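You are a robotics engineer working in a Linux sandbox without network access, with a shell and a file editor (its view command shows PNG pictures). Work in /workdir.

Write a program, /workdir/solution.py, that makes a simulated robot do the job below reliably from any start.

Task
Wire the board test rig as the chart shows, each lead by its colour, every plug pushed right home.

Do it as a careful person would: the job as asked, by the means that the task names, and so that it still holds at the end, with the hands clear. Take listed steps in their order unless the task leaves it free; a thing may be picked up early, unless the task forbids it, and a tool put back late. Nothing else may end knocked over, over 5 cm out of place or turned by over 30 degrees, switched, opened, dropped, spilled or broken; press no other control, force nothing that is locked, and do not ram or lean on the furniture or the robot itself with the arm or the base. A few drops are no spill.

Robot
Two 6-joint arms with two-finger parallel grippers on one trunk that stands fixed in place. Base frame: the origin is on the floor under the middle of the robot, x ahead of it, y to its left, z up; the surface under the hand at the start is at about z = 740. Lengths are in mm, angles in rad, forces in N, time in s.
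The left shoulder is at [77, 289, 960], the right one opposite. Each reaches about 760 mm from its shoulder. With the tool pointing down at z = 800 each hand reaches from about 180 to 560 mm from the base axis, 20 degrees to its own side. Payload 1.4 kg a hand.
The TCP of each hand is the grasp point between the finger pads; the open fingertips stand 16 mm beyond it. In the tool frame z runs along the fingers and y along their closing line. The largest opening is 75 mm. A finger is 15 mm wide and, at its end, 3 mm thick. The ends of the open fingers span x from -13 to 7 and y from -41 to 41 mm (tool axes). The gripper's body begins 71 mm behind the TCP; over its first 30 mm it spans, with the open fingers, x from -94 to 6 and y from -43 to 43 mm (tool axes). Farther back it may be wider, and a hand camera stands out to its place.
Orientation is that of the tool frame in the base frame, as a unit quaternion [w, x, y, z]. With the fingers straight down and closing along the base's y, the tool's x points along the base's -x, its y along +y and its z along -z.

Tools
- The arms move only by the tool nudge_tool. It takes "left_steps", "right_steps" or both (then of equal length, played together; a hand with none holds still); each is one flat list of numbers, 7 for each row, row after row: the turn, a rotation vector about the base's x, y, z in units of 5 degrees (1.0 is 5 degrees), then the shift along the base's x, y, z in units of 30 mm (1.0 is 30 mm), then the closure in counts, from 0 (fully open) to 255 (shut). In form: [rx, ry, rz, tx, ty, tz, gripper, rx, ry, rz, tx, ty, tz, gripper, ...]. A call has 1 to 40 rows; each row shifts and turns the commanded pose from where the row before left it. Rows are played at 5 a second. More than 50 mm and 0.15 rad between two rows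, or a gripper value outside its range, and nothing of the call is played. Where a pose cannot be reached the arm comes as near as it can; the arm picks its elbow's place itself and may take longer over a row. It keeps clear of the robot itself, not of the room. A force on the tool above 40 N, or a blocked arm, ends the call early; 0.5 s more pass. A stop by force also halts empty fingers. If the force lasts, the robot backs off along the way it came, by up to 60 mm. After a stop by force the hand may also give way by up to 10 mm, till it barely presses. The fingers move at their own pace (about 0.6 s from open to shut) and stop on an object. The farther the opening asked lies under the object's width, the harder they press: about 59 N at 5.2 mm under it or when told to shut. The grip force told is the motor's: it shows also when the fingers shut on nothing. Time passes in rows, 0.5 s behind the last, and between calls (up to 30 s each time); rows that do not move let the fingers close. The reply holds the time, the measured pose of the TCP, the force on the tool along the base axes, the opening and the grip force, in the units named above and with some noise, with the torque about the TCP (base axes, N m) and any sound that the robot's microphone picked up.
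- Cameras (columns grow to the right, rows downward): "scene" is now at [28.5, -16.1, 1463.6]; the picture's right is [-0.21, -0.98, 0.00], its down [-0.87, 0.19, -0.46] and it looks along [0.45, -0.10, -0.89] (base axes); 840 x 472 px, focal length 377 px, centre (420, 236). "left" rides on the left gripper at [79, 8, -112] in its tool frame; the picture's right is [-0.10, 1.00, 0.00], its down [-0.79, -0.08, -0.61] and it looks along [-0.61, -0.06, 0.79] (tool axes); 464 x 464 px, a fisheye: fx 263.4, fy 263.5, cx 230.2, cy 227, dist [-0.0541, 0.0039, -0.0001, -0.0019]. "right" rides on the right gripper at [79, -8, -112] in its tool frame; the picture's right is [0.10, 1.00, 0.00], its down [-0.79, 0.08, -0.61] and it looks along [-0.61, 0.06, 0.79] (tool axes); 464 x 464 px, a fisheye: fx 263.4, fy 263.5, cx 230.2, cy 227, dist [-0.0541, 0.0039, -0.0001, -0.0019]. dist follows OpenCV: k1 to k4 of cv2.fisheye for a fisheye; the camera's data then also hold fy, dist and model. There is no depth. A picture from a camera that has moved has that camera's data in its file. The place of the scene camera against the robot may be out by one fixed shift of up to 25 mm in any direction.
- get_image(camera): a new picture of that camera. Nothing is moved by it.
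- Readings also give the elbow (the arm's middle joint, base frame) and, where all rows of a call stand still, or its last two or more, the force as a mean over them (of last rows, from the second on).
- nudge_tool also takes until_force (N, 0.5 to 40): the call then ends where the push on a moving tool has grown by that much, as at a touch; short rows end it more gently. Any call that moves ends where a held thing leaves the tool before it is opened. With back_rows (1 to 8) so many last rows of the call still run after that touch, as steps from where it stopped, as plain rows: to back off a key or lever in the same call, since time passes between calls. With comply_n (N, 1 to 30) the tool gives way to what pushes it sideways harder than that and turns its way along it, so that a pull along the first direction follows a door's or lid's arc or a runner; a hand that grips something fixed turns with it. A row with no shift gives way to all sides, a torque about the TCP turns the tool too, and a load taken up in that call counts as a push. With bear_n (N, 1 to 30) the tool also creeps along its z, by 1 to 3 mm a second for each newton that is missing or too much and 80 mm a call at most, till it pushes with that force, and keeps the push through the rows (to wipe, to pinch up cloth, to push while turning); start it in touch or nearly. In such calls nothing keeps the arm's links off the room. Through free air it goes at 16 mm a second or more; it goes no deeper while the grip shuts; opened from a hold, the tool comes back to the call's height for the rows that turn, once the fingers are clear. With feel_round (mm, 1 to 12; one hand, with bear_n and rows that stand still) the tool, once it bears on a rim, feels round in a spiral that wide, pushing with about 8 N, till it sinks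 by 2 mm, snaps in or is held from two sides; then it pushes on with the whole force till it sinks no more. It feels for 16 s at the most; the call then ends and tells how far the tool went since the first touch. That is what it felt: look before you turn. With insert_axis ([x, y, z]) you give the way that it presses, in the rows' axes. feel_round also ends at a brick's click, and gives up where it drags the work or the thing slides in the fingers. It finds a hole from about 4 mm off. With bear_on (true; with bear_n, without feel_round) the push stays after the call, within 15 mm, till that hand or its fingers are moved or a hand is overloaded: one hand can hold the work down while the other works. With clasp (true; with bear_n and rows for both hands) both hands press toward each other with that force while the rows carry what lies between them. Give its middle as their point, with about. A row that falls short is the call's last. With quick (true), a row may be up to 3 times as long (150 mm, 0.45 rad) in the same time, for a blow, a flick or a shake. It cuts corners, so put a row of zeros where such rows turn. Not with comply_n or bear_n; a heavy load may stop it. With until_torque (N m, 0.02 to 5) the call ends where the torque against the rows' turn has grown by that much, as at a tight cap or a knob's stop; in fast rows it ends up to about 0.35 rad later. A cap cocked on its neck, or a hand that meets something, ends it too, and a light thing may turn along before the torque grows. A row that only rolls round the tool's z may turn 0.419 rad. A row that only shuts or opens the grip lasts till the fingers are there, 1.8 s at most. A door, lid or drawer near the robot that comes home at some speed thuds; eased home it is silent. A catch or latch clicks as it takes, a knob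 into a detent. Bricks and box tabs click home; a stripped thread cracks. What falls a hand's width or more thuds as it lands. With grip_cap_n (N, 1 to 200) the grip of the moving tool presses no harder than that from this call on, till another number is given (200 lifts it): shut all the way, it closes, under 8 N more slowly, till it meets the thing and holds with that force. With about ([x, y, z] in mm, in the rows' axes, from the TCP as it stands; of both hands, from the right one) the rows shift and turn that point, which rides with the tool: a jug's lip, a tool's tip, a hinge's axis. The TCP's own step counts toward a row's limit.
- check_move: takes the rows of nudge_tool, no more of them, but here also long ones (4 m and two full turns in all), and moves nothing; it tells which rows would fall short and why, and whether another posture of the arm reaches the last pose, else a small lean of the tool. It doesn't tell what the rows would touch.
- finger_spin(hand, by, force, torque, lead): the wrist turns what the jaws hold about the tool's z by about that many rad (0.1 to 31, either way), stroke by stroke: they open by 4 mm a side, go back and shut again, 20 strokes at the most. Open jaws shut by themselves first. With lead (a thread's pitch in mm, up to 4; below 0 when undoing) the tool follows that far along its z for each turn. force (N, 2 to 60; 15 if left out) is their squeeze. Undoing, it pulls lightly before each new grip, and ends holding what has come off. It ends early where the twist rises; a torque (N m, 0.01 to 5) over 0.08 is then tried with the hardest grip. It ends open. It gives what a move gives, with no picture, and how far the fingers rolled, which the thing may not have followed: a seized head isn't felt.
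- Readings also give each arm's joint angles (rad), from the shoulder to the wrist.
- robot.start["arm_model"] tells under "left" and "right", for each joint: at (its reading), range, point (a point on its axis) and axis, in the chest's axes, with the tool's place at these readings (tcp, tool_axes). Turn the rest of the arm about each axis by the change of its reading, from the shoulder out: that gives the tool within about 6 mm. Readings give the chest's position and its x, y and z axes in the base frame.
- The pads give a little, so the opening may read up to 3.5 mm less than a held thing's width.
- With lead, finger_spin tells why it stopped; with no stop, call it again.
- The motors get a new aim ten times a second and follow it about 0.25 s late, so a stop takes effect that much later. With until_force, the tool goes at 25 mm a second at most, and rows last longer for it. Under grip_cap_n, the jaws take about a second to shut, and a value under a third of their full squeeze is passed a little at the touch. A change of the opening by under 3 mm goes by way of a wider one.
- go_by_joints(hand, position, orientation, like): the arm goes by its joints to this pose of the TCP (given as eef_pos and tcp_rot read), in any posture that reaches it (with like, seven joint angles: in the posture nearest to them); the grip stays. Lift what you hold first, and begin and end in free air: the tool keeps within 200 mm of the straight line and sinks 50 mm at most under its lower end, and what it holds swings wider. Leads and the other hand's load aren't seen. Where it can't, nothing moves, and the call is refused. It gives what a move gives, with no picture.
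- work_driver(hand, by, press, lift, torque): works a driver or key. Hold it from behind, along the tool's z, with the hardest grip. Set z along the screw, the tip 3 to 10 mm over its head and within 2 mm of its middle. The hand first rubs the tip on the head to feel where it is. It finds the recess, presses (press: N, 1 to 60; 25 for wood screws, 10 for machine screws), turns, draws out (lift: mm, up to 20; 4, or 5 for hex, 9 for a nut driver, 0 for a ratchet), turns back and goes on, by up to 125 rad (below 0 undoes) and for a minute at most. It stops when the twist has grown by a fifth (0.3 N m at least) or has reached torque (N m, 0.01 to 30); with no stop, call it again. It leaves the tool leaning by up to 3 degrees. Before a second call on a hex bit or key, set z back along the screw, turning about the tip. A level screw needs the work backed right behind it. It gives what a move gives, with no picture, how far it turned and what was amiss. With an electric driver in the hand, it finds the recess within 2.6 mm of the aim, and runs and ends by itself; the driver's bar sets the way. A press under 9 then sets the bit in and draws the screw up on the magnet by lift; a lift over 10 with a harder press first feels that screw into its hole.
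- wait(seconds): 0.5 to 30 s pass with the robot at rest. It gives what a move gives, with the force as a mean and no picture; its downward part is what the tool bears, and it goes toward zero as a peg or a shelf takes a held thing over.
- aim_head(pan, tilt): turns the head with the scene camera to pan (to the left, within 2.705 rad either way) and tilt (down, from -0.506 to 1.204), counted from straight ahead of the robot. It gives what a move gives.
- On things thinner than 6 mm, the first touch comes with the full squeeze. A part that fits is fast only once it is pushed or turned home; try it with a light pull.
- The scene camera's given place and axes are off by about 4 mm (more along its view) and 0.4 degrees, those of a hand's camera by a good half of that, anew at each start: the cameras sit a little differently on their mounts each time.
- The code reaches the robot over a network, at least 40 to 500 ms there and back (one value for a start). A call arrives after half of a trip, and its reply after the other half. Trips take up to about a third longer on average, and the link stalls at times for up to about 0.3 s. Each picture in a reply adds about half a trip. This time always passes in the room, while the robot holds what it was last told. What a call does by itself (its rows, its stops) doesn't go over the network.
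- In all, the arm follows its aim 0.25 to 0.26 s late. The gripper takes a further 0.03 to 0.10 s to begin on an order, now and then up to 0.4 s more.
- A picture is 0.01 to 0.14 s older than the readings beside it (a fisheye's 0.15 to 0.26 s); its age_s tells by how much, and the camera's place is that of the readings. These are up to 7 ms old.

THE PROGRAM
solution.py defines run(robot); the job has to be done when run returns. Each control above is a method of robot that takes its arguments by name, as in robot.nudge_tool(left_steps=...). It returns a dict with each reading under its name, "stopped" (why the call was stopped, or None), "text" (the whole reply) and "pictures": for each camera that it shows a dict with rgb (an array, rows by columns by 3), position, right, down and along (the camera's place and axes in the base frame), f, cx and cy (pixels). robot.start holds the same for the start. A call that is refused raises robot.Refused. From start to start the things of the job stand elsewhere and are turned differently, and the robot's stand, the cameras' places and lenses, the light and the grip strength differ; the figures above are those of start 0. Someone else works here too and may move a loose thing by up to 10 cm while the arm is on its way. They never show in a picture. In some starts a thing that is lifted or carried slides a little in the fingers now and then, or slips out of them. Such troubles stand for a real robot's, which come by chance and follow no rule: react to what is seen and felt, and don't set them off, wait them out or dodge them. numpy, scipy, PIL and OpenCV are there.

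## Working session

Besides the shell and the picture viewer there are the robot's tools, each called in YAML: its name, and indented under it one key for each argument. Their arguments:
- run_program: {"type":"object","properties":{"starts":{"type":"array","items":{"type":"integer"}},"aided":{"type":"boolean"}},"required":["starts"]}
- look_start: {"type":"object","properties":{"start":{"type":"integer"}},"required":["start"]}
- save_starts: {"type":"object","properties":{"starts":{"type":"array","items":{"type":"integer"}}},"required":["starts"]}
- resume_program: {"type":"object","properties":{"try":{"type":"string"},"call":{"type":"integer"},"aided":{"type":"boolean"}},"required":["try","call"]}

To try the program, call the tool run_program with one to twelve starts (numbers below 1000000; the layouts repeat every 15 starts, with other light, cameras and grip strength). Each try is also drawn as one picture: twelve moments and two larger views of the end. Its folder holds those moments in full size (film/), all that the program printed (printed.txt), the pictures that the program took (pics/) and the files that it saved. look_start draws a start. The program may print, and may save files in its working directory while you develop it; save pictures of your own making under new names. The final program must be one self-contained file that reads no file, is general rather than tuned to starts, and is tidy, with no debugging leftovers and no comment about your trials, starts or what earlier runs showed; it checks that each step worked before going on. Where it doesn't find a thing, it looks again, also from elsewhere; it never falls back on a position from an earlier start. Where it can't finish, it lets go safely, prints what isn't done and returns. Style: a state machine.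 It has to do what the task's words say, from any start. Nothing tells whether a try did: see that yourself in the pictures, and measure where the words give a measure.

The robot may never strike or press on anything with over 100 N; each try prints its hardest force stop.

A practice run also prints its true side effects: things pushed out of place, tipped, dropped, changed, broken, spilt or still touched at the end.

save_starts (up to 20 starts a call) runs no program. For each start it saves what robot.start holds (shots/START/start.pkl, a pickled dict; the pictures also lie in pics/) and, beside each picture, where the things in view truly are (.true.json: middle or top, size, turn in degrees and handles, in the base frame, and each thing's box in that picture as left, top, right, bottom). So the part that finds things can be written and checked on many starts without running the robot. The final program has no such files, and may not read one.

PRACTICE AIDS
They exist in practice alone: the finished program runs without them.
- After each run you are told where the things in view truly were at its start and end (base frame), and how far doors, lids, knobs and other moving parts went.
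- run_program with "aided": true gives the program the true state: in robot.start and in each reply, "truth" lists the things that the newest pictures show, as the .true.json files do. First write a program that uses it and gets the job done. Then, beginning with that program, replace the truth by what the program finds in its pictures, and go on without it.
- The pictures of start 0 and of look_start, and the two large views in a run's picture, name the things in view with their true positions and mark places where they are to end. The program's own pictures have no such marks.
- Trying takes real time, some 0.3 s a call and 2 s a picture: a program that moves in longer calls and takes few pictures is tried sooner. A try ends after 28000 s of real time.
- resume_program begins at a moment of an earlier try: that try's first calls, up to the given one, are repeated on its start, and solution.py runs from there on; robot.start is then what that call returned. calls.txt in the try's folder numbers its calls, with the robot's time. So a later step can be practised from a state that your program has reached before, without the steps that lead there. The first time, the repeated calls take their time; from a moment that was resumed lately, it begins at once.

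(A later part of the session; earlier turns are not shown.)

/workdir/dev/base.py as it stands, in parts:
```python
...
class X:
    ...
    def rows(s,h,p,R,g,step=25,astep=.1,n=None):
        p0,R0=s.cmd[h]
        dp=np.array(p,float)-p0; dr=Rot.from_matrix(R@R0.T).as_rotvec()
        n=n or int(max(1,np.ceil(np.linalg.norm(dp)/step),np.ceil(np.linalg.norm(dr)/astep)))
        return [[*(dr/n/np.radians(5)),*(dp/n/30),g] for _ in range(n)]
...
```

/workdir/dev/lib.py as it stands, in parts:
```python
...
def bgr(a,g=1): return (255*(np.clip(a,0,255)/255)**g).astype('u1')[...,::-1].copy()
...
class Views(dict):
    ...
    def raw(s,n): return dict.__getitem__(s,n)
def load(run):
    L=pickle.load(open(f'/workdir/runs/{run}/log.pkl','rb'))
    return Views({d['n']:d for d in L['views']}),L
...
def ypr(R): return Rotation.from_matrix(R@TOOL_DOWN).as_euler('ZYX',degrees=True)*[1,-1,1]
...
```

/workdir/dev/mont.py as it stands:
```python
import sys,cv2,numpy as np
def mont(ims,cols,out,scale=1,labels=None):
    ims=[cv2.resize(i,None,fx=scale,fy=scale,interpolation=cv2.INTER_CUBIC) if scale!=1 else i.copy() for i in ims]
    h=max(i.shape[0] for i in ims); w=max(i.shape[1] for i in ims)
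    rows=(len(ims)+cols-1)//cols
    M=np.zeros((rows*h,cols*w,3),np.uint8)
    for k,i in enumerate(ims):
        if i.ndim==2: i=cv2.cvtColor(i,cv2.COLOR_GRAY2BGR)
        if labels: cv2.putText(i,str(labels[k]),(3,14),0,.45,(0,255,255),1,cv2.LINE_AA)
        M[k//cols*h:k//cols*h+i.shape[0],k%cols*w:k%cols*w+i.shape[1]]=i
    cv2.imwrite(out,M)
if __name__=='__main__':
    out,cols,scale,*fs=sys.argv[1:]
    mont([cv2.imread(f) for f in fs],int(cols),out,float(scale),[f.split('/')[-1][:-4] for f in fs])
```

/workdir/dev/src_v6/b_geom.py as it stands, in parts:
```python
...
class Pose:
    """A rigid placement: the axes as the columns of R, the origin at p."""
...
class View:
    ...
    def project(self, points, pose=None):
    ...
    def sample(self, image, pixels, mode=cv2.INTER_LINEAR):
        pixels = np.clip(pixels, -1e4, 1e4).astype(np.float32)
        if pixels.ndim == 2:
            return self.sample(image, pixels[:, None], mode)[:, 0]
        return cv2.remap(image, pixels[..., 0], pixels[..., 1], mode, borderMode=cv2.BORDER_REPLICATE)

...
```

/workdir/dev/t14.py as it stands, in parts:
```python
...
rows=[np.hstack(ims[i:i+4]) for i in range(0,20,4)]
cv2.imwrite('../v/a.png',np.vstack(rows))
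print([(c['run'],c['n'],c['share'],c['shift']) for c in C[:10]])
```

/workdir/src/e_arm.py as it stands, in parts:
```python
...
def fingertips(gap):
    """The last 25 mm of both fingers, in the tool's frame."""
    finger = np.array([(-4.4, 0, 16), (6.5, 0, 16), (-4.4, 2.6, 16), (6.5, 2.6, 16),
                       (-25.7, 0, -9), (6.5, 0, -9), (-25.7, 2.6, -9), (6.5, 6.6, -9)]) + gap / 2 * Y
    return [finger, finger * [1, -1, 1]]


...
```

run_program:
  starts: [179,194,200,201,202,203,204,205,206,207,208,210]

```text
start 179: the program ran to its end; ended at 507 s after 360 calls; force stops 0; side effects: none; picture: runs/035_start179/film.png
truly, at the start (base frame, mm): red lead middle [371.0, 209.0, 743.0]; red plug middle [464.0, 220.0, 746.0], turned -101.0 degrees; red plug middle [454.0, 165.0, 746.0], turned -101.0 degrees; black lead middle [291.0, 11.0, 743.0]; black plug middle [364.0, 70.0, 746.0], turned -68.0 degrees; black plug middle [385.0, 18.0, 746.0], turned -68.0 degrees; blue lead middle [369.0, -184.0, 742.0]; blue plug middle [438.0, -122.0, 744.0], turned -68.0 degrees; blue plug middle [462.0, -174.0, 744.0], turned -65.0 degrees; yellow lead middle [311.0, -208.0, 745.0]; yellow plug middle [405.0, -185.0, 746.0], turned -90.0 degrees; yellow plug middle [399.0, -237.0, 745.0], turned -89.0 degrees; orange back cover middle [416.0, -500.0, 768.0], turned -90.0 degrees
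truly, at the end (base frame, mm): red lead middle [413.0, 213.0, 760.0]; red plug middle [501.0, 250.0, 770.0], turned -90.0 degrees; red plug middle [501.0, 175.0, 771.0], turned -92.0 degrees; black lead middle [425.0, 31.0, 763.0]; black plug middle [501.0, 125.0, 771.0], turned -89.0 degrees; black plug middle [500.0, -62.0, 771.0], turned -91.0 degrees; blue lead middle [415.0, -50.0, 758.0]; blue plug middle [500.0, 7.0, 770.0], turned -89.0 degrees; blue plug middle [499.0, -108.0, 770.0], turned -91.0 degrees; yellow lead middle [414.0, -243.0, 758.0]; yellow plug middle [503.0, -200.0, 770.0], turned -90.0 degrees; yellow plug middle [503.0, -285.0, 770.0], turned -90.0 degrees; orange back cover middle [416.0, -500.0, 768.0], turned -90.0 degrees; rugged phone middle [435.0, -500.0, 759.0], turned -90.0 degrees; burnt port board middle [365.0, -640.0, 756.0], turned -90.0 degrees; board rest middle [365.0, -640.0, 746.0], turned -90.0 degrees
All leads are plugged in and home.

start 194: the program ran to its end; ended at 420 s after 382 calls; force stops 0; side effects: none; picture: runs/035_start194/film.png
truly, at the start (base frame, mm): red lead middle [371.0, 209.0, 743.0]; red plug middle [464.0, 220.0, 746.0], turned -101.0 degrees; red plug middle [454.0, 165.0, 746.0], turned -101.0 degrees; black lead middle [291.0, 11.0, 743.0]; black plug middle [364.0, 70.0, 746.0], turned -68.0 degrees; black plug middle [385.0, 18.0, 746.0], turned -68.0 degrees; blue lead middle [369.0, -184.0, 742.0]; blue plug middle [438.0, -122.0, 744.0], turned -68.0 degrees; blue plug middle [462.0, -174.0, 744.0], turned -65.0 degrees; yellow lead middle [311.0, -208.0, 745.0]; yellow plug middle [405.0, -185.0, 746.0], turned -90.0 degrees; yellow plug middle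 [399.0, -237.0, 745.0], turned -89.0 degrees; orange back cover middle [416.0, -500.0, 768.0], turned -90.0 degrees
truly, at the end (base frame, mm): red lead middle [413.0, 214.0, 759.0]; red plug middle [501.0, 250.0, 770.0], turned -90.0 degrees; red plug middle [501.0, 175.0, 771.0], turned -92.0 degrees; black lead middle [425.0, 30.0, 763.0]; black plug middle [501.0, 124.0, 771.0], turned -88.0 degrees; black plug middle [500.0, -62.0, 770.0], turned -91.0 degrees; blue lead middle [415.0, -50.0, 757.0]; blue plug middle [500.0, 7.0, 770.0], turned -89.0 degrees; blue plug middle [499.0, -108.0, 770.0], turned -91.0 degrees; yellow lead middle [414.0, -243.0, 757.0]; yellow plug middle [503.0, -200.0, 770.0], turned -89.0 degrees; yellow plug middle [503.0, -285.0, 770.0], turned -90.0 degrees; orange back cover middle [416.0, -500.0, 768.0], turned -90.0 degrees; rugged phone middle [435.0, -500.0, 759.0], turned -90.0 degrees; burnt port board middle [365.0, -640.0, 756.0], turned -90.0 degrees; board rest middle [365.0, -640.0, 746.0], turned -90.0 degrees
All leads are plugged in and home.

start 200: the program ran to its end; ended at 434 s after 362 calls; force stops 0; side effects: none; picture: runs/035_start200/film.png
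truly, at the start (base frame, mm): red lead middle [307.0, 138.0, 743.0]; red plug middle [399.0, 155.0, 746.0], turned -97.0 degrees; red plug middle [392.0, 100.0, 746.0], turned -97.0 degrees; black lead middle [310.0, 36.0, 743.0]; black plug middle [403.0, 41.0, 746.0], turned -104.0 degrees; black plug middle [389.0, -14.0, 746.0], turned -104.0 degrees; blue lead middle [315.0, -69.0, 742.0]; blue plug middle [405.0, -92.0, 744.0], turned -122.0 degrees; blue plug middle [375.0, -139.0, 744.0], turned -122.0 degrees; yellow lead middle [360.0, -222.0, 743.0]; yellow plug middle [450.0, -189.0, 745.0], turned -87.0 degrees; yellow plug middle [453.0, -245.0, 745.0], turned -87.0 degrees; orange back cover middle [416.0, -550.0, 768.0], turned -90.0 degrees; rugged phone middle [435.0, -550.0, 759.0], turned -90.0 degrees
truly, at the end (base frame, mm): red lead middle [413.0, 163.0, 760.0]; red plug middle [501.0, 200.0, 770.0], turned -91.0 degrees; red plug middle [501.0, 125.0, 771.0], turned -91.0 degrees; black lead middle [425.0, -19.0, 763.0]; black plug middle [500.0, 75.0, 771.0], turned -90.0 degrees; black plug middle [500.0, -112.0, 770.0], turned -90.0 degrees; blue lead middle [415.0, -101.0, 758.0]; blue plug middle [500.0, -44.0, 770.0], turned -89.0 degrees; blue plug middle [499.0, -158.0, 770.0], turned -91.0 degrees; yellow lead middle [413.0, -293.0, 759.0]; yellow plug middle [503.0, -250.0, 770.0], turned -90.0 degrees; yellow plug middle [503.0, -335.0, 770.0], turned -90.0 degrees; orange back cover middle [416.0, -550.0, 768.0], turned -90.0 degrees; rugged phone middle [435.0, -550.0, 759.0], turned -90.0 degrees; burnt port board middle [365.0, -690.0, 756.0], turned -90.0 degrees; board rest middle [365.0, -690.0, 746.0], turned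 -90.0 degrees
All leads are plugged in and home.

start 201: the program ran to its end; ended at 422 s after 373 calls; force stops 1, the hardest at 40 N; side effects: none; picture: runs/035_start201/film.png
truly, at the start (base frame, mm): red lead middle [284.0, 252.0, 743.0]; red plug middle [375.0, 228.0, 746.0], turned -122.0 degrees; red plug middle [345.0, 181.0, 746.0], turned -122.0 degrees; black lead middle [313.0, 108.0, 743.0]; black plug middle [405.0, 127.0, 746.0], turned -96.0 degrees; black plug middle [399.0, 71.0, 746.0], turned -96.0 degrees; blue lead middle [373.0, 35.0, 742.0]; blue plug middle [463.0, 59.0, 744.0], turned -92.0 degrees; blue plug middle [460.0, 3.0, 744.0], turned -92.0 degrees; yellow lead middle [340.0, -71.0, 743.0]; yellow plug middle [436.0, -67.0, 745.0], turned -105.0 degrees; yellow plug middle [421.0, -121.0, 745.0], turned -105.0 degrees; orange back cover middle [416.0, -450.0, 768.0], turned -90.0 degrees; rugged phone middle [435.0, -450.0, 759.0], turned -90.0 degrees
truly, at the end (base frame, mm): red lead middle [413.0, 263.0, 758.0]; red plug middle [501.0, 300.0, 770.0], turned -90.0 degrees; red plug middle [501.0, 225.0, 770.0], turned -90.0 degrees; black lead middle [425.0, 81.0, 763.0]; black plug middle [501.0, 175.0, 771.0], turned -89.0 degrees; black plug middle [501.0, -12.0, 770.0], turned -92.0 degrees; blue lead middle [415.0, 0.0, 757.0]; blue plug middle [500.0, 57.0, 770.0], turned -90.0 degrees; blue plug middle [499.0, -58.0, 770.0], turned -91.0 degrees; yellow lead middle [414.0, -193.0, 758.0]; yellow plug middle [503.0, -150.0, 770.0], turned -90.0 degrees; yellow plug middle [503.0, -235.0, 770.0], turned -90.0 degrees; orange back cover middle [416.0, -450.0, 768.0], turned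 -90.0 degrees; burnt port board middle [365.0, -590.0, 756.0], turned -90.0 degrees; rugged phone middle [435.0, -450.0, 759.0], turned -90.0 degrees; board rest middle [365.0, -590.0, 746.0], turned -90.0 degrees
All leads are plugged in and home.

start 202: the program ran to its end; ended at 517 s after 514 calls; force stops 0; side effects: none; picture: runs/035_start202/film.png
truly, at the start (base frame, mm): red lead middle [275.0, 345.0, 743.0]; red plug middle [297.0, 436.0, 746.0], turned -31.0 degrees; red plug middle [345.0, 407.0, 746.0], turned -31.0 degrees; black lead middle [290.0, 204.0, 743.0]; black plug middle [328.0, 290.0, 746.0], turned -41.0 degrees; black plug middle [370.0, 253.0, 746.0], turned -41.0 degrees; blue lead middle [429.0, 136.0, 742.0]; blue plug middle [450.0, 227.0, 744.0], turned -30.0 degrees; blue plug middle [498.0, 198.0, 744.0], turned -30.0 degrees; yellow lead middle [599.0, 30.0, 743.0]; yellow plug middle [623.0, 122.0, 745.0], turned -32.0 degrees; yellow plug middle [670.0, 93.0, 745.0], turned -32.0 degrees; orange back cover middle [754.0, -95.0, 768.0], turned -45.0 degrees; burnt port board middle [817.0, -230.0, 756.0], turned -45.0 degrees; board rest middle [817.0, -230.0, 746.0], turned -45.0 degrees
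truly, at the end (base frame, mm): red lead middle [248.0, 406.0, 758.0]; red plug middle [284.0, 495.0, 770.0], turned -42.0 degrees; red plug middle [336.0, 443.0, 770.0], turned -46.0 degrees; black lead middle [384.0, 288.0, 762.0]; black plug middle [372.0, 407.0, 771.0], turned -45.0 degrees; black plug middle [504.0, 275.0, 770.0], turned -46.0 degrees; blue lead middle [435.0, 223.0, 757.0]; blue plug middle [455.0, 324.0, 770.0], turned -45.0 degrees; blue plug middle [535.0, 241.0, 770.0], turned -45.0 degrees; yellow lead middle [570.0, 86.0, 758.0]; yellow plug middle [603.0, 179.0, 770.0], turned -45.0 degrees; yellow plug middle [663.0, 119.0, 770.0], turned -45.0 degrees
All leads are plugged in and home.

start 203: the program ran to its end; ended at 455 s after 393 calls; force stops 0; side effects: none; picture: runs/035_start203/film.png
truly, at the start (base frame, mm): red lead middle [259.0, 142.0, 743.0]; red plug middle [335.0, 198.0, 746.0], turned -71.0 degrees; red plug middle [352.0, 145.0, 746.0], turned -71.0 degrees; black lead middle [223.0, 27.0, 743.0]; black plug middle [310.0, 56.0, 746.0], turned -90.0 degrees; black plug middle [315.0, -7.0, 746.0], turned -95.0 degrees; blue lead middle [335.0, -18.0, 742.0]; blue plug middle [422.0, 15.0, 744.0], turned -88.0 degrees; blue plug middle [425.0, -41.0, 744.0], turned -87.0 degrees; yellow lead middle [305.0, -229.0, 743.0]; yellow plug middle [392.0, -190.0, 745.0], turned -83.0 degrees; yellow plug middle [399.0, -246.0, 745.0], turned -83.0 degrees; orange back cover middle [366.0, -500.0, 768.0], turned -90.0 degrees; rugged phone middle [385.0, -500.0, 759.0], turned -90.0 degrees
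truly, at the end (base frame, mm): red lead middle [363.0, 212.0, 759.0]; red plug middle [451.0, 250.0, 770.0], turned -90.0 degrees; red plug middle [451.0, 175.0, 771.0], turned -90.0 degrees; black lead middle [374.0, 30.0, 763.0]; black plug middle [450.0, 124.0, 771.0], turned -87.0 degrees; black plug middle [450.0, -62.0, 770.0], turned -91.0 degrees; blue lead middle [365.0, -49.0, 757.0]; blue plug middle [450.0, 7.0, 770.0], turned -90.0 degrees; blue plug middle [449.0, -108.0, 770.0], turned -92.0 degrees; yellow lead middle [364.0, -242.0, 757.0]; yellow plug middle [453.0, -200.0, 770.0], turned -90.0 degrees; yellow plug middle [453.0, -285.0, 770.0], turned -90.0 degrees; orange back cover middle [366.0, -500.0, 768.0], turned -90.0 degrees; rugged phone middle [385.0, -500.0, 759.0], turned -90.0 degrees; burnt port board middle [315.0, -640.0, 756.0], turned -90.0 degrees; board rest middle [315.0, -640.0, 746.0], turned -90.0 degrees
All leads are plugged in and home.

start 204: the program ran to its end; ended at 397 s after 357 calls; force stops 0; side effects: none; picture: runs/035_start204/film.png
truly, at the start (base frame, mm): red lead middle [388.0, 78.0, 743.0]; red plug middle [449.0, 142.0, 746.0], turned -53.0 degrees; red plug middle [483.0, 97.0, 746.0], turned -53.0 degrees; black lead middle [288.0, 22.0, 743.0]; black plug middle [381.0, 32.0, 746.0], turned -101.0 degrees; black plug middle [371.0, -23.0, 746.0], turned -100.0 degrees; blue lead middle [363.0, -129.0, 742.0]; blue plug middle [439.0, -75.0, 744.0], turned -72.0 degrees; blue plug middle [455.0, -128.0, 744.0], turned -72.0 degrees; yellow lead middle [310.0, -269.0, 743.0]; yellow plug middle [402.0, -242.0, 745.0], turned -91.0 degrees; yellow plug middle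 [401.0, -298.0, 745.0], turned -91.0 degrees; orange back cover middle [416.0, -550.0, 768.0], turned -90.0 degrees; rugged phone middle [435.0, -550.0, 759.0], turned -90.0 degrees
truly, at the end (base frame, mm): red lead middle [414.0, 175.0, 761.0]; red plug middle [501.0, 200.0, 770.0], turned -90.0 degrees; red plug middle [501.0, 125.0, 770.0], turned -91.0 degrees; black lead middle [425.0, -20.0, 763.0]; black plug middle [500.0, 74.0, 771.0], turned -87.0 degrees; black plug middle [500.0, -112.0, 770.0], turned -91.0 degrees; blue lead middle [415.0, -100.0, 757.0]; blue plug middle [500.0, -44.0, 770.0], turned -89.0 degrees; blue plug middle [499.0, -158.0, 770.0], turned -91.0 degrees; yellow lead middle [414.0, -292.0, 756.0]; yellow plug middle [503.0, -250.0, 770.0], turned -90.0 degrees; yellow plug middle [503.0, -335.0, 770.0], turned -90.0 degrees; orange back cover middle [416.0, -550.0, 768.0], turned -90.0 degrees; rugged phone middle [435.0, -550.0, 759.0], turned -90.0 degrees; burnt port board middle [365.0, -690.0, 756.0], turned -90.0 degrees; board rest middle [365.0, -690.0, 746.0], turned -90.0 degrees
All leads are plugged in and home.

start 205: the program ran to its end; ended at 498 s after 389 calls; force stops 0; side effects: none; picture: runs/035_start205/film.png
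truly, at the start (base frame, mm): red lead middle [242.0, 182.0, 742.0]; red plug middle [332.0, 209.0, 746.0], turned -91.0 degrees; red plug middle [331.0, 154.0, 746.0], turned -91.0 degrees; black lead middle [370.0, 118.0, 743.0]; black plug middle [467.0, 121.0, 746.0], turned -114.0 degrees; black plug middle [445.0, 70.0, 746.0], turned -114.0 degrees; blue lead middle [333.0, 5.0, 742.0]; blue plug middle [424.0, 26.0, 744.0], turned -95.0 degrees; blue plug middle [418.0, -30.0, 744.0], turned -95.0 degrees; yellow lead middle [365.0, -136.0, 743.0]; yellow plug middle [436.0, -72.0, 745.0], turned -65.0 degrees; yellow plug middle [459.0, -123.0, 745.0], turned -65.0 degrees; orange back cover middle [416.0, -450.0, 768.0], turned -90.0 degrees; rugged phone middle [435.0, -450.0, 759.0], turned -90.0 degrees
truly, at the end (base frame, mm): red lead middle [413.0, 263.0, 758.0]; red plug middle [501.0, 300.0, 770.0], turned -90.0 degrees; red plug middle [501.0, 225.0, 770.0], turned -91.0 degrees; black lead middle [426.0, 78.0, 762.0]; black plug middle [501.0, 175.0, 771.0], turned -89.0 degrees; black plug middle [501.0, -12.0, 770.0], turned -91.0 degrees; blue lead middle [415.0, -1.0, 756.0]; blue plug middle [500.0, 57.0, 769.0], turned -90.0 degrees; blue plug middle [499.0, -58.0, 770.0], turned -92.0 degrees; yellow lead middle [414.0, -193.0, 758.0]; yellow plug middle [503.0, -150.0, 770.0], turned -90.0 degrees; yellow plug middle [503.0, -235.0, 770.0], turned -90.0 degrees; orange back cover middle [416.0, -450.0, 768.0], turned -90.0 degrees; burnt port board middle [365.0, -590.0, 756.0], turned -90.0 degrees; rugged phone middle [435.0, -450.0, 759.0], turned -90.0 degrees; board rest middle [365.0, -590.0, 746.0], turned -90.0 degrees
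All leads are plugged in and home.

start 206: the program ran to its end; ended at 444 s after 398 calls; force stops 0; side effects: none; picture: runs/035_start206/film.png
truly, at the start (base frame, mm): red lead middle [360.0, 196.0, 743.0]; red plug middle [452.0, 214.0, 746.0], turned -96.0 degrees; red plug middle [446.0, 159.0, 746.0], turned -96.0 degrees; black lead middle [361.0, 86.0, 743.0]; black plug middle [450.0, 115.0, 746.0], turned -89.0 degrees; black plug middle [451.0, 59.0, 746.0], turned -89.0 degrees; blue lead middle [370.0, -8.0, 742.0]; blue plug middle [462.0, 12.0, 744.0], turned -95.0 degrees; blue plug middle [455.0, -44.0, 744.0], turned -95.0 degrees; yellow lead middle [301.0, -110.0, 743.0]; yellow plug middle [383.0, -63.0, 745.0], turned -77.0 degrees; yellow plug middle [396.0, -117.0, 745.0], turned -77.0 degrees
truly, at the end (base frame, mm): red lead middle [413.0, 262.0, 758.0]; red plug middle [501.0, 300.0, 770.0], turned -90.0 degrees; red plug middle [501.0, 225.0, 770.0], turned -90.0 degrees; black lead middle [425.0, 79.0, 760.0]; black plug middle [501.0, 174.0, 770.0], turned -88.0 degrees; black plug middle [500.0, -12.0, 769.0], turned -89.0 degrees; blue lead middle [415.0, 0.0, 757.0]; blue plug middle [500.0, 57.0, 770.0], turned -90.0 degrees; blue plug middle [499.0, -58.0, 770.0], turned -90.0 degrees; yellow lead middle [413.0, -193.0, 758.0]; yellow plug middle [503.0, -150.0, 770.0], turned -89.0 degrees; yellow plug middle [503.0, -235.0, 770.0], turned -90.0 degrees; orange back cover middle [416.0, -450.0, 768.0], turned -90.0 degrees; burnt port board middle [365.0, -590.0, 756.0], turned -90.0 degrees; rugged phone middle [435.0, -450.0, 759.0], turned -90.0 degrees; board rest middle [365.0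, -590.0, 746.0], turned -90.0 degrees
All leads are plugged in and home.

start 207: the program ran to its end; ended at 652 s after 399 calls; force stops 0; side effects: none; picture: runs/035_start207/film.png
truly, at the start (base frame, mm): red lead middle [342.0, 159.0, 743.0]; red plug middle [435.0, 173.0, 746.0], turned -99.0 degrees; red plug middle [426.0, 118.0, 746.0], turned -99.0 degrees; black lead middle [275.0, 36.0, 743.0]; black plug middle [363.0, 69.0, 746.0], turned -87.0 degrees; black plug middle [365.0, 12.0, 746.0], turned -88.0 degrees; blue lead middle [380.0, 47.0, 742.0]; blue plug middle [472.0, 64.0, 744.0], turned -98.0 degrees; blue plug middle [463.0, 8.0, 744.0], turned -98.0 degrees; yellow lead middle [366.0, -133.0, 743.0]; yellow plug middle [459.0, -114.0, 745.0], turned -95.0 degrees; yellow plug middle [454.0, -169.0, 745.0], turned -95.0 degrees; orange back cover middle [416.0, -500.0, 768.0], turned -90.0 degrees
truly, at the end (base frame, mm): red lead middle [413.0, 212.0, 759.0]; red plug middle [501.0, 250.0, 770.0], turned -90.0 degrees; red plug middle [501.0, 175.0, 771.0], turned -91.0 degrees; black lead middle [425.0, 31.0, 761.0]; black plug middle [500.0, 124.0, 771.0], turned -89.0 degrees; black plug middle [501.0, -62.0, 770.0], turned -91.0 degrees; blue lead middle [415.0, -51.0, 759.0]; blue plug middle [500.0, 6.0, 770.0], turned -89.0 degrees; blue plug middle [499.0, -108.0, 770.0], turned -91.0 degrees; yellow lead middle [413.0, -243.0, 757.0]; yellow plug middle [503.0, -200.0, 770.0], turned -90.0 degrees; yellow plug middle [503.0, -285.0, 770.0], turned -90.0 degrees; orange back cover middle [416.0, -500.0, 768.0], turned -90.0 degrees; rugged phone middle [435.0, -500.0, 759.0], turned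 -90.0 degrees; burnt port board middle [365.0, -640.0, 756.0], turned -90.0 degrees; board rest middle [365.0, -640.0, 746.0], turned -90.0 degrees
All leads are plugged in and home.

start 208: the program ran to its end; ended at 396 s after 346 calls; force stops 0; side effects: none; picture: runs/035_start208/film.png
truly, at the start (base frame, mm): red lead middle [309.0, 114.0, 743.0]; red plug middle [392.0, 157.0, 746.0], turned -80.0 degrees; red plug middle [402.0, 102.0, 746.0], turned -80.0 degrees; black lead middle [295.0, -2.0, 743.0]; black plug middle [385.0, 21.0, 746.0], turned -93.0 degrees; black plug middle [383.0, -35.0, 746.0], turned -93.0 degrees; blue lead middle [368.0, -141.0, 742.0]; blue plug middle [443.0, -84.0, 744.0], turned -70.0 degrees; blue plug middle [460.0, -137.0, 744.0], turned -70.0 degrees; yellow lead middle [323.0, -298.0, 743.0]; yellow plug middle [403.0, -245.0, 745.0], turned -73.0 degrees; yellow plug middle [419.0, -299.0, 745.0], turned -73.0 degrees; orange back cover middle [416.0, -550.0, 768.0], turned -90.0 degrees; rugged phone middle [435.0, -550.0, 759.0], turned -90.0 degrees
truly, at the end (base frame, mm): red lead middle [413.0, 163.0, 758.0]; red plug middle [501.0, 200.0, 770.0], turned -90.0 degrees; red plug middle [501.0, 125.0, 771.0], turned -91.0 degrees; black lead middle [425.0, -20.0, 763.0]; black plug middle [500.0, 74.0, 771.0], turned -88.0 degrees; black plug middle [500.0, -112.0, 771.0], turned -90.0 degrees; blue lead middle [415.0, -100.0, 758.0]; blue plug middle [500.0, -43.0, 770.0], turned -90.0 degrees; blue plug middle [499.0, -158.0, 770.0], turned -91.0 degrees; yellow lead middle [413.0, -292.0, 758.0]; yellow plug middle [503.0, -250.0, 770.0], turned -90.0 degrees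; yellow plug middle [503.0, -335.0, 770.0], turned -90.0 degrees; orange back cover middle [416.0, -550.0, 768.0], turned -90.0 degrees; rugged phone middle [435.0, -550.0, 759.0], turned -90.0 degrees; burnt port board middle [365.0, -690.0, 756.0], turned -90.0 degrees; board rest middle [365.0, -690.0, 746.0], turned -90.0 degrees
All leads are plugged in and home.

start 210: the program ran to its end; ended at 463 s after 378 calls; force stops 0; side effects: none; picture: runs/035_start210/film.png
truly, at the start (base frame, mm): red lead middle [344.0, 137.0, 743.0]; red plug middle [414.0, 200.0, 746.0], turned -66.0 degrees; red plug middle [437.0, 149.0, 746.0], turned -66.0 degrees; black lead middle [245.0, 6.0, 742.0]; black plug middle [338.0, 2.0, 746.0], turned -109.0 degrees; black plug middle [319.0, -51.0, 746.0], turned -110.0 degrees; blue lead middle [365.0, -48.0, 743.0]; blue plug middle [448.0, -12.0, 744.0], turned -77.0 degrees; blue plug middle [460.0, -67.0, 744.0], turned -77.0 degrees; yellow lead middle [384.0, -278.0, 743.0]; yellow plug middle [476.0, -255.0, 745.0], turned -93.0 degrees; yellow plug middle [473.0, -311.0, 745.0], turned -93.0 degrees; orange back cover middle [416.0, -500.0, 768.0], turned -90.0 degrees
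truly, at the end (base frame, mm): red lead middle [413.0, 213.0, 758.0]; red plug middle [501.0, 250.0, 770.0], turned -90.0 degrees; red plug middle [501.0, 175.0, 771.0], turned -91.0 degrees; black lead middle [424.0, 30.0, 764.0]; black plug middle [500.0, 124.0, 771.0], turned -88.0 degrees; black plug middle [500.0, -62.0, 770.0], turned -91.0 degrees; blue lead middle [416.0, -44.0, 758.0]; blue plug middle [500.0, 7.0, 770.0], turned -89.0 degrees; blue plug middle [499.0, -108.0, 770.0], turned -91.0 degrees; yellow lead middle [414.0, -242.0, 758.0]; yellow plug middle [503.0, -200.0, 770.0], turned -90.0 degrees; yellow plug middle [503.0, -285.0, 770.0], turned -90.0 degrees; orange back cover middle [416.0, -500.0, 768.0], turned -90.0 degrees; rugged phone middle [435.0, -500.0, 759.0], turned -90.0 degrees; burnt port board middle [365.0, -640.0, 756.0], turned -90.0 degrees; board rest middle [365.0, -640.0, 746.0], turned -90.0 degrees
All leads are plugged in and home.
```

```bash
cd /workdir; python3 dev/sum.py 035; grep -h " calibrate [lr]" runs/035*/dbg.txt | awk '{print $NF}' | tr '\n' ' '; echo; grep -n -B14 -A6 "STOPPED.*force" runs/035_start201/dbg.txt | cut -c1-200
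```

```text
035:179 cal? | 20 L:4V * | 59 L:IN d * | 102 R:IN * | 141 R:AUDIO n * | 183 R:PHONE * | 220 R:DATA d * | 265 R:POWER slid@276 * | 300 L:OUT[39,-12,0] d * || 360 calls 507s 
035:194 | 16 L:4V * | 57 L:IN * | 108 R:IN * | 147 R:AUDIO n * | 191 R:PHONE * | 230 R:DATA d * | 273 R:POWER * x2 | 316 R:OUT[39,-12,0] x att[0,0,15] * || 382 calls 420s 
035:200 | 15 L:4V * | 58 L:IN * | 101 R:IN * | 144 R:AUDIO * | 179 R:PHONE d * | 216 R:DATA * | 259 R:POWER * | 298 L:OUT d * || 362 calls 434s 
035:201 | 16 L:4V FORCE@21 * | 59 L:IN[39,12,0] * | 100 R:IN * | 135 R:AUDIO * | 178 L:PHONE * | 221 R:DATA * | 262 L:POWER PART * | 311 L:OUT * || 373 calls 422s 
035:202 x98 | 122 L:4V x19 att[4,0,36] OOR@155 p p p x9 REGRIP@182 * | 208 L:IN * x | 247 L:AUDIO[39,0,-12] * | 289 L:IN[44,-12,0] U U x att[0,0,-27] * | 333 L:PHONE * | 372 L:DATA * | 407 L:POWER PART d * | 454 L:OUT[30,-12,0] d * || 514 calls 517s 
035:203 | 20 L:4V x * | 57 L:IN * | 100 R:AUDIO * | 143 R:IN * | 184 L:PHONE * | 227 R:DATA slid@242 p p p REGRIP@261 * | 287 R:POWER n slid@298 x slid@305 * | 327 R:OUT[39,-12,0] * || 393 calls 455s 
035:204 | 16 L:4V * | 51 L:IN * | 94 R:AUDIO * | 129 R:IN * | 170 R:PHONE * | 209 R:DATA * | 248 R:POWER * | 289 R:OUT m * || 357 calls 397s 
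035:205 x2 | 19 L:4V[39,-12,0] x * | 54 L:IN[39,12,0] * | 95 R:IN * | 130 R:AUDIO * | 167 L:PHONE m * | 220 R:DATA m * | 275 L:POWER PART d slid@298 * | 326 L:OUT d slid@339 * || 389 calls 498s 
035:206 | 16 L:4V * | 51 L:IN * U | 99 L:POWER slid@114 * | 140 L:OUT * | 179 L:PHONE PART d d * | 239 R:DATA[39,-12,0] d * | 282 R:IN * | 317 R:AUDIO * REGRIP@369 slid@379 || 398 calls 444s 
035:207 | 20 L:4V * | 55 L:IN * | 94 R:IN p * | 137 R:AUDIO * | 176 R:DATA * | 215 L:PHONE * | 256 L:OUT n d n d n d d n d d slid@294 m * | 335 L:POWER[39,12,0] n slid@353 * || 399 calls 652s 
035:208 | 15 L:4V * | 54 L:IN * | 93 R:AUDIO * | 132 R:IN * | 169 R:PHONE * | 208 R:DATA * | 243 R:POWER PART slid@260 * | 284 R:OUT * || 346 calls 396s 
035:210 | 20 L:4V * | 59 L:IN * | 102 R:AUDIO * | 145 R:IN * | 186 L:PHONE * | 225 R:DATA * | 268 R:POWER n slid@279 * x2 | 312 R:OUT x att[0,0,15] * || 378 calls 463s 
0.69 1.00 1.00 1.00 0.87 1.00 1.00 1.00 1.00 0.99 0.85 1.00 0.85 1.00 1.00 0.94 1.00 0.92 0.99 1.00 0.95 0.83 1.00 0.99 0.96 1.00 0.81 1.00 1.00 
8-   5     6 room red [ inf  inf 347. 292. 221. 166. 101. 156.]
9-   5     6 room yellow [ inf  inf 340. 382. 154. 209. 279. 224.]
10-   5     6 room blue [ inf  inf 141. 179.  66.  12.  74.  21.]
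11-   5     6 room black [ inf   4.  56.  74. 114.  58.  16.  70.]
12-   7     6 state calibrate
13-  10     9 calibrate left [ 3.64  0.17 -6.4 ] 1.00
14-  10     9 state sight
15-  14    12 plugs red [barrel [-128.  164.] -32 0.87] [barrel [-158.  116.] -33 0.87]
16-  16    12 track [-127.2   162.63    6.04] [-32.86   0.08   0.05] share 0.96
17-  16    12 state approach
18-  16    12 plan left supply 4 V [39.  0.  0.] 17 True
19-  17    15 state straddle
20-  18    15 track [-126.8   163.08    5.55] [-32.57  -0.5    0.05] share 0.96
21-  18    15 beside inf 28.00
22:  21    20 STOPPED left stopped in row 7 (left hand): the force on the tool passed its limit at 40 N (the readings are from after the 
23-  22    20 track [-126.84  163.12    5.92] [-32.57  -0.28   0.05] share 0.93
24-  22    20 down -0.08 0.59 0.96 False
25-  22    20 state grip
26-  23    22 gap 10.30
27-  24    22 hold [ 0.01 -0.34  0.4   1.07 -0.11  0.47] 0.65 wide [-2.31  0.34  1.19] 0.72
28-  27    23 hold [-0.   -0.59 -0.25 -0.05  0.03 -0.05] 0.79 wide [-1.4  -0.8   0.35] 0.89
```

```bash
cd /workdir/dev; python3 - <<'E'
from lib import *
V,L=load('035_start201')
for c in L['calls']:
    if 17<=c[0]<=23 and c[1]=='nudge_tool':
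        r=c[3]; rows=np.array(c[2]['left_steps']).reshape(-1,7)
        print(c[0],r['left_eef_pos'],r['left_wrist_force'],r['left_finger_gap'],r['stopped'],r.get('heard'))
        print('   z cum',np.cumsum(rows[:,5])*30)
for n in (18,20,22):
    d=V.raw(n); print(n,'tool',d['tool'][1],ypr(d['tool'][0]),'read',d['read'][1],'cmd',d['cmd'][1],'aim',d['aim'][1],d['reg'],d['share'], 'tips z',Pose(*d['tool'])(np.vstack(fingertips(d['gap'])))[:,2].min())
E
cd ..; echo; awk '$1>=225 && $1<=284' runs/035_start203/dbg.txt | cut -c1-170 | grep -v " room \| plugs "
```

```text
17 [366.0, 233.6, 782.1] [0.2, 0.0, 1.5] 28.3 None None
   z cum [ -6.11 -12.22 -18.33 -33.57 -48.81 -64.05 -79.29]
19 [367.7, 233.1, 770.5] [-0.2, 0.7, 4.7] 28.3 None None
   z cum [ -5.69  -1.35  -8.83  -5.08 -10.67  -7.61 -11.23  -8.93 -10.68  -9.98]
21 [367.1, 231.9, 757.8] [-0.1, -0.1, 0.2] 28.3 stopped in row 7 (left hand): the force on the tool passed its limit at 40 N (the readings are from after the stop); the commanded pose is now the measured one None
   z cum [ -6.95  -2.94 -11.67  -8.03 -14.54 -11.42 -15.56 -13.07 -15.01 -14.23]
23 [367.2, 232.3, 757.9] [-0.3, 0.5, 0.4] 10.3 None None
   z cum [0.]
18 tool [-148.86  177.02   43.05] [-33.49  39.05   0.54] read [366.  233.6 782.1] cmd [367.15 233.7  780.71] aim [367.15 233.7  780.71] True 0.9578059071729957 tips z 26.40300737787816
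20 tool [-146.67  177.19   31.3 ] [-32.06  38.45  -0.23] read [367.7 233.1 770.5] cmd [368.23 233.17 770.73] aim [368.23 233.17 770.73] True 0.9534883720930233 tips z 14.673064290796596
22 tool [-147.61  177.09   18.31] [-32.18  38.26  -0.34] read [367.1 231.9 757.8] cmd [367.1 231.9 757.8] aim [367.1 231.9 757.8] True 0.9378238341968912 tips z 1.6406293875122415

 227   260 track [-23.96 -47.22   4.4 ] [ 6.86 -1.01  0.  ] share 0.96
 227   260 state approach
 227   260 plan right tester DATA [39.  0.  0.] 17 True
 228   262 state straddle
 229   262 track [-23.75 -47.29   4.33] [ 7.13 -0.64  0.26] share 0.97
 229   262 beside inf 30.00
 233   268 track [-23.57 -47.23   4.25] [ 7.03 -0.45  0.15] share 0.97
 233   268 down -1.46 -1.00 0.41 False
 233   268 state grip
 234   269 gap 12.90
 235   269 hold [-0.23  0.06  0.82 -0.17  0.24 -0.1 ] 0.87 wide [ 0.01  0.54 -0.38] 0.94
 238   271 hold [-0.18 -0.11 -0.01 -0.02  0.12 -0.08] 0.85 wide [-0.    0.24 -0.2 ] 0.86
 238   271 state carry
 240   271 attitude [ 0. -0.  0.]
 241   274 state aim
 242   274 hold [-0.03 -0.36  0.01 -0.01  0.02 -0.12] 0.42 wide [-16.87   1.74   2.89] 0.86
 248   283 off [ 0.59 -0.37 -0.41] 0.70
 248   283 state touch
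 250   288 tip [ 2.66  1.16 -1.13] aim [0. 0.]
 250   288 state push
 251   291 STOPPED right stopped in row 9 (right hand): the arm was blocked (hand on something outside); the commanded pose is now the 
 252   291 hold [ 0.06 -0.27  0.17 -0.02 -0.1  -0.07] 0.82 wide [-0.74  0.85 -0.64] 0.82
 252   291 pushed 13.00 [ 5.14  0.58 -1.2 ] False
 253   295 STOPPED right stopped in row 12 (right hand): the arm was blocked (hand on something outside); the commanded pose is now the
 254   295 hold [ 0.06 -0.24 -0.03  0.11 -0.01 -0.02] 0.72 wide [-0.72  0.8  -0.47] 0.77
 254   295 pushed 17.00 [ 5.2   0.45 -1.21] False
 255   299 STOPPED right stopped in row 13 (right hand): the arm was blocked (hand on something outside); the commanded pose is now the
 256   299 hold [ 0.03 -0.11  0.02  0.1   0.04 -0.04] 0.80 wide [-0.47  0.93 -0.65] 0.86
 256   299 pushed 22.00 [ 5.27  0.38 -1.22] False
 256   299 state release
 260   303 seat tester DATA [-2.5   0.18 -0.01] share 0.99
 261   303 state regrip
 270   315 regrip gap 12.90
 271   315 hold [ 0.02 -1.    0.82  1.78 -0.68  0.2 ] 0.94 wide [-1.36  3.36 -0.26] 0.94
 271   315 state push
 272   318 TEXT ['heard: snap']
 272   318 state press_home
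 273   320 state release
 277   325 seat tester DATA [-0.1   0.06 -0.  ] share 0.92
 277   325 state next_lead
 277   325 state survey
 282   329 state calibrate
 282   329 state sight
```

```bash
cd /workdir; awk '$1>=335 && $1<=398' runs/035_start206/dbg.txt | cut -c1-150 | grep -v " room \| plugs " | grep -v "state inspect"; echo; awk '$1>=255 && $1<=300' runs/035_start207/dbg.txt | cut -c1-130 | grep -v " room \| plugs "
```

```text
 342   385 off [ 0.04 -0.2  -0.18] 0.70
 342   385 state touch
 344   390 tip [6.12 0.13 0.46] aim [0. 0.]
 344   390 state push
 345   392 TEXT ['heard: snap']
 345   392 state press_home
 346   395 STOPPED right stopped in row 9 (right hand): the arm was blocked; the commanded pose is now the measured one
 346   395 state release
 350   399 seat tester AUDIO [ 0.35 -0.01 -0.  ] share 1.00
 350   399 state next_lead
 355   405 seat supply 4 V [ 1.18 -0.02  0.  ] share 1.00
 358   406 seat meter IN [ 0.86 -0.1   0.  ] share 0.95
 361   408 seat meter OUT [ 1.03 -0.1   0.01] share 0.89
 364   409 seat programmer PHONE [-0.44  0.01 -0.01] share 0.99
 368   415 seat tester POWER [-1.29 -0.13 -0.01] share 0.71
 369   415 state regrip
 378   426 regrip gap 10.40
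 379   426 hold [ 0.01  1.21  0.71  1.19 -0.68  0.2 ] 0.60 wide [7.34 1.09 3.82] 0.81
 379   426 state press_home
 380   429 state release
 384   433 seat tester POWER [-0.24  0.07 -0.  ] share 0.59
 384   433 state next_lead
 388   436 seat tester DATA [-0.74 -0.11 -0.  ] share 0.92
 392   438 seat tester AUDIO [ 0.98 -0.03  0.  ] share 0.98
 396   441 seat speaker IN [-0.01  0.09  0.  ] share 0.98
 396   441 state finish
 398   444 cpu 21.90

 256   410 track [-111.22  -57.2     5.88] [-45.28  -0.05  -0.01] share 0.78
 256   410 state approach
 256   410 plan left meter OUT [39.  0.  0.] 17 True
 257   415 state straddle
 258   415 track [-111.33  -57.08    5.74] [-43.43  -2.16   0.07] share 0.70
 258   415 beside 1.00 28.00
 265   428 track [-107.16  -60.94    4.91] [-38.19   0.34   0.01] share 1.00
 265   428 down -5.03 2.39 3.02 True
 267   431 track [-107.61  -60.69    3.61] [-36.21   1.49  -0.03] share 0.70
 267   431 down 1.56 1.28 3.87 True
 269   434 track [-106.15  -62.91    4.02] [-42.26   0.73   0.07] share 0.74
 269   434 beside 2.00 28.00
 273   442 track [-106.02  -62.81    3.89] [-43.48   0.86   0.07] share 0.47
 273   442 down 11.16 -1.06 13.28 False
 275   444 track [-106.88  -63.32    3.26] [-45.77  -0.07   0.11] share 0.64
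 275   444 beside 15.00 28.00
 282   458 track [-107.    -62.94    3.76] [-45.69  -0.08   0.13] share 1.00
 282   458 down 2.32 -0.24 3.31 True
 284   461 track [-106.87  -62.84    3.82] [-45.65  -0.08   0.14] share 1.00
 284   461 down 2.51 -0.36 3.26 True
 286   464 track [-106.87  -62.98    3.57] [-44.44  -0.44   0.13] share 0.82
 286   464 beside 10.00 28.00
 290   472 track [-107.61  -63.2     4.14] [-43.31  -0.68   0.08] share 0.66
 290   472 down 1.66 4.61 2.71 False
 292   476 track [-108.02  -63.66    4.62] [-42.55  -0.86   0.11] share 0.79
 292   476 down 2.18 2.12 2.19 False
 292   476 state grip
 293   478 gap 10.50
 294   478 hold [0. 0. 0. 0. 0. 0.] 0.00 wide [-1.98 -1.44 -3.66] 0.67
 297   481 hold [ 0.    0.64  0.07  0.3  -0.18  1.08] 0.94 wide [-1.4   0.11  1.94] 1.00
 297   481 state carry
 299   481 attitude [ 0. -0.  0.]
 300   488 state aim
```

```bash
cd /workdir; grep -H "STOPPED.*force" runs/02[6-9]*/dbg.txt runs/03*/dbg.txt | sed -E 's/runs\/(.*)\/dbg.txt: *([0-9]+) .*limit at ([0-9]+) N.*/\1 call \2: \3 N/'; ls runs | grep -E "^(02[6-9]|03)" | wc -l; ls shots | tr '\n' ' '; ls shots/0 shots/0/pics; python3 - <<'E'
import json,glob
d=json.load(open(glob.glob('/workdir/shots/0/pics/*scene*.true.json')[0]))
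print(str(d)[:600])
E
```

```text
027_start22 call 207: 40 N
027_start7 call 181: 40 N
028_start111 call 21: 40 N
030_start122 call 105: 40 N
031_start157 call 84: 40 N
031_start162 call 353: 40 N
033_start168 call 284: 40 N
035_start201 call 21: 40 N
69
0 1 10 11 12 13 14 2 3 4 5 6 7 8 9 shots/0:
pics
start.pkl

shots/0/pics:
000_left.json
000_left.png
000_left.true.json
000_right.json
000_right.png
000_right.true.json
000_scene.json
000_scene.png
000_scene.true.json
{'time_s': 0.0, 'things': [{'name': 'red lead', 'centre': [344.0, 137.0, 743.0], 'corners': [[309.0, 96.0, 742.0], [417.0, 140.0, 746.0], [394.0, 191.0, 746.0], [292.0, 133.0, 742.0]], 'top_z': 746.0, 'box': [280, 247, 334, 306]}, {'name': 'red plug', 'centre': [414.0, 200.0, 746.0], 'size': [12.0, 12.0, 48.0], 'yaw': -66.0, 'tilt': 90, 'foot_top_z': [740.0, 752.0], 'box': [269, 246, 282, 264]}, {'name': 'red plug', 'centre': [437.0, 149.0, 746.0], 'size': [12.0, 12.0, 48.0], 'yaw': -66.0, 'tilt': 90, 'foot_top_z': [740.0, 752.0], 'box': [293, 231, 306, 248]}, {'name': 'black lead', 'centre': 
```

View /workdir/start0/pics/000_scene.png

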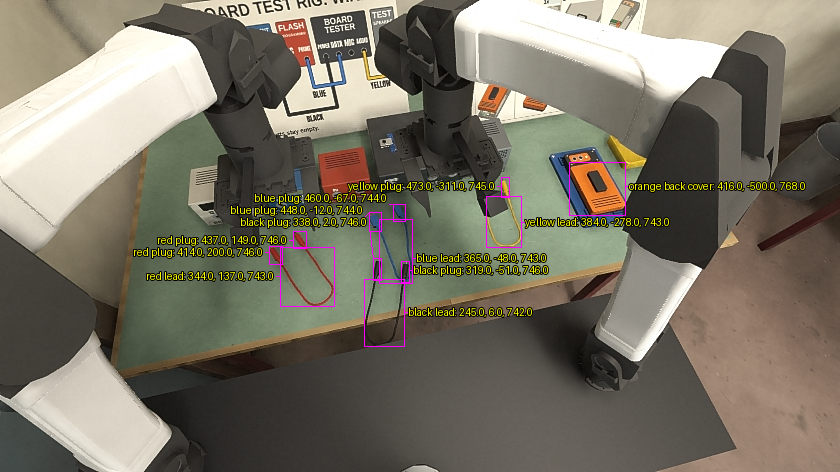

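```bash
cd /workdir/dev; python3 - <<'E'
from lib import *
runs={}
for d in sorted(glob.glob('../runs/03[0135]*')):
    runs[int(d.split('start')[-1])%15]=d.split('/')[-1]
ims=[]
for k in sorted(runs):
    V,L=load(runs[k])
    n=[n for n in sorted(V) if V.raw(n)['lens'][2] is None and 'plugs' in V.raw(n)['tag']][0]
    v=V[n]
    z,y=np.mgrid[400:20:-2.0,300:-260:-2.0]
    px=v.project(np.stack([0*y+215,y,z],-1))
    im=bgr(v.sample(v.rgb,px,cv2.INTER_CUBIC))
    cv2.putText(im,str(k),(3,16),0,.6,(0,0,255),2)
    ims.append(im)
print(sorted(runs))
while len(ims)%4: ims.append(ims[0]*0)
cv2.imwrite('../v/a.png',np.vstack([np.hstack(ims[i:i+4]) for i in range(0,len(ims),4)]))
E
```

```text
[0, 1, 2, 3, 4, 5, 6, 7, 8, 9, 10, 11, 12, 13, 14]
```

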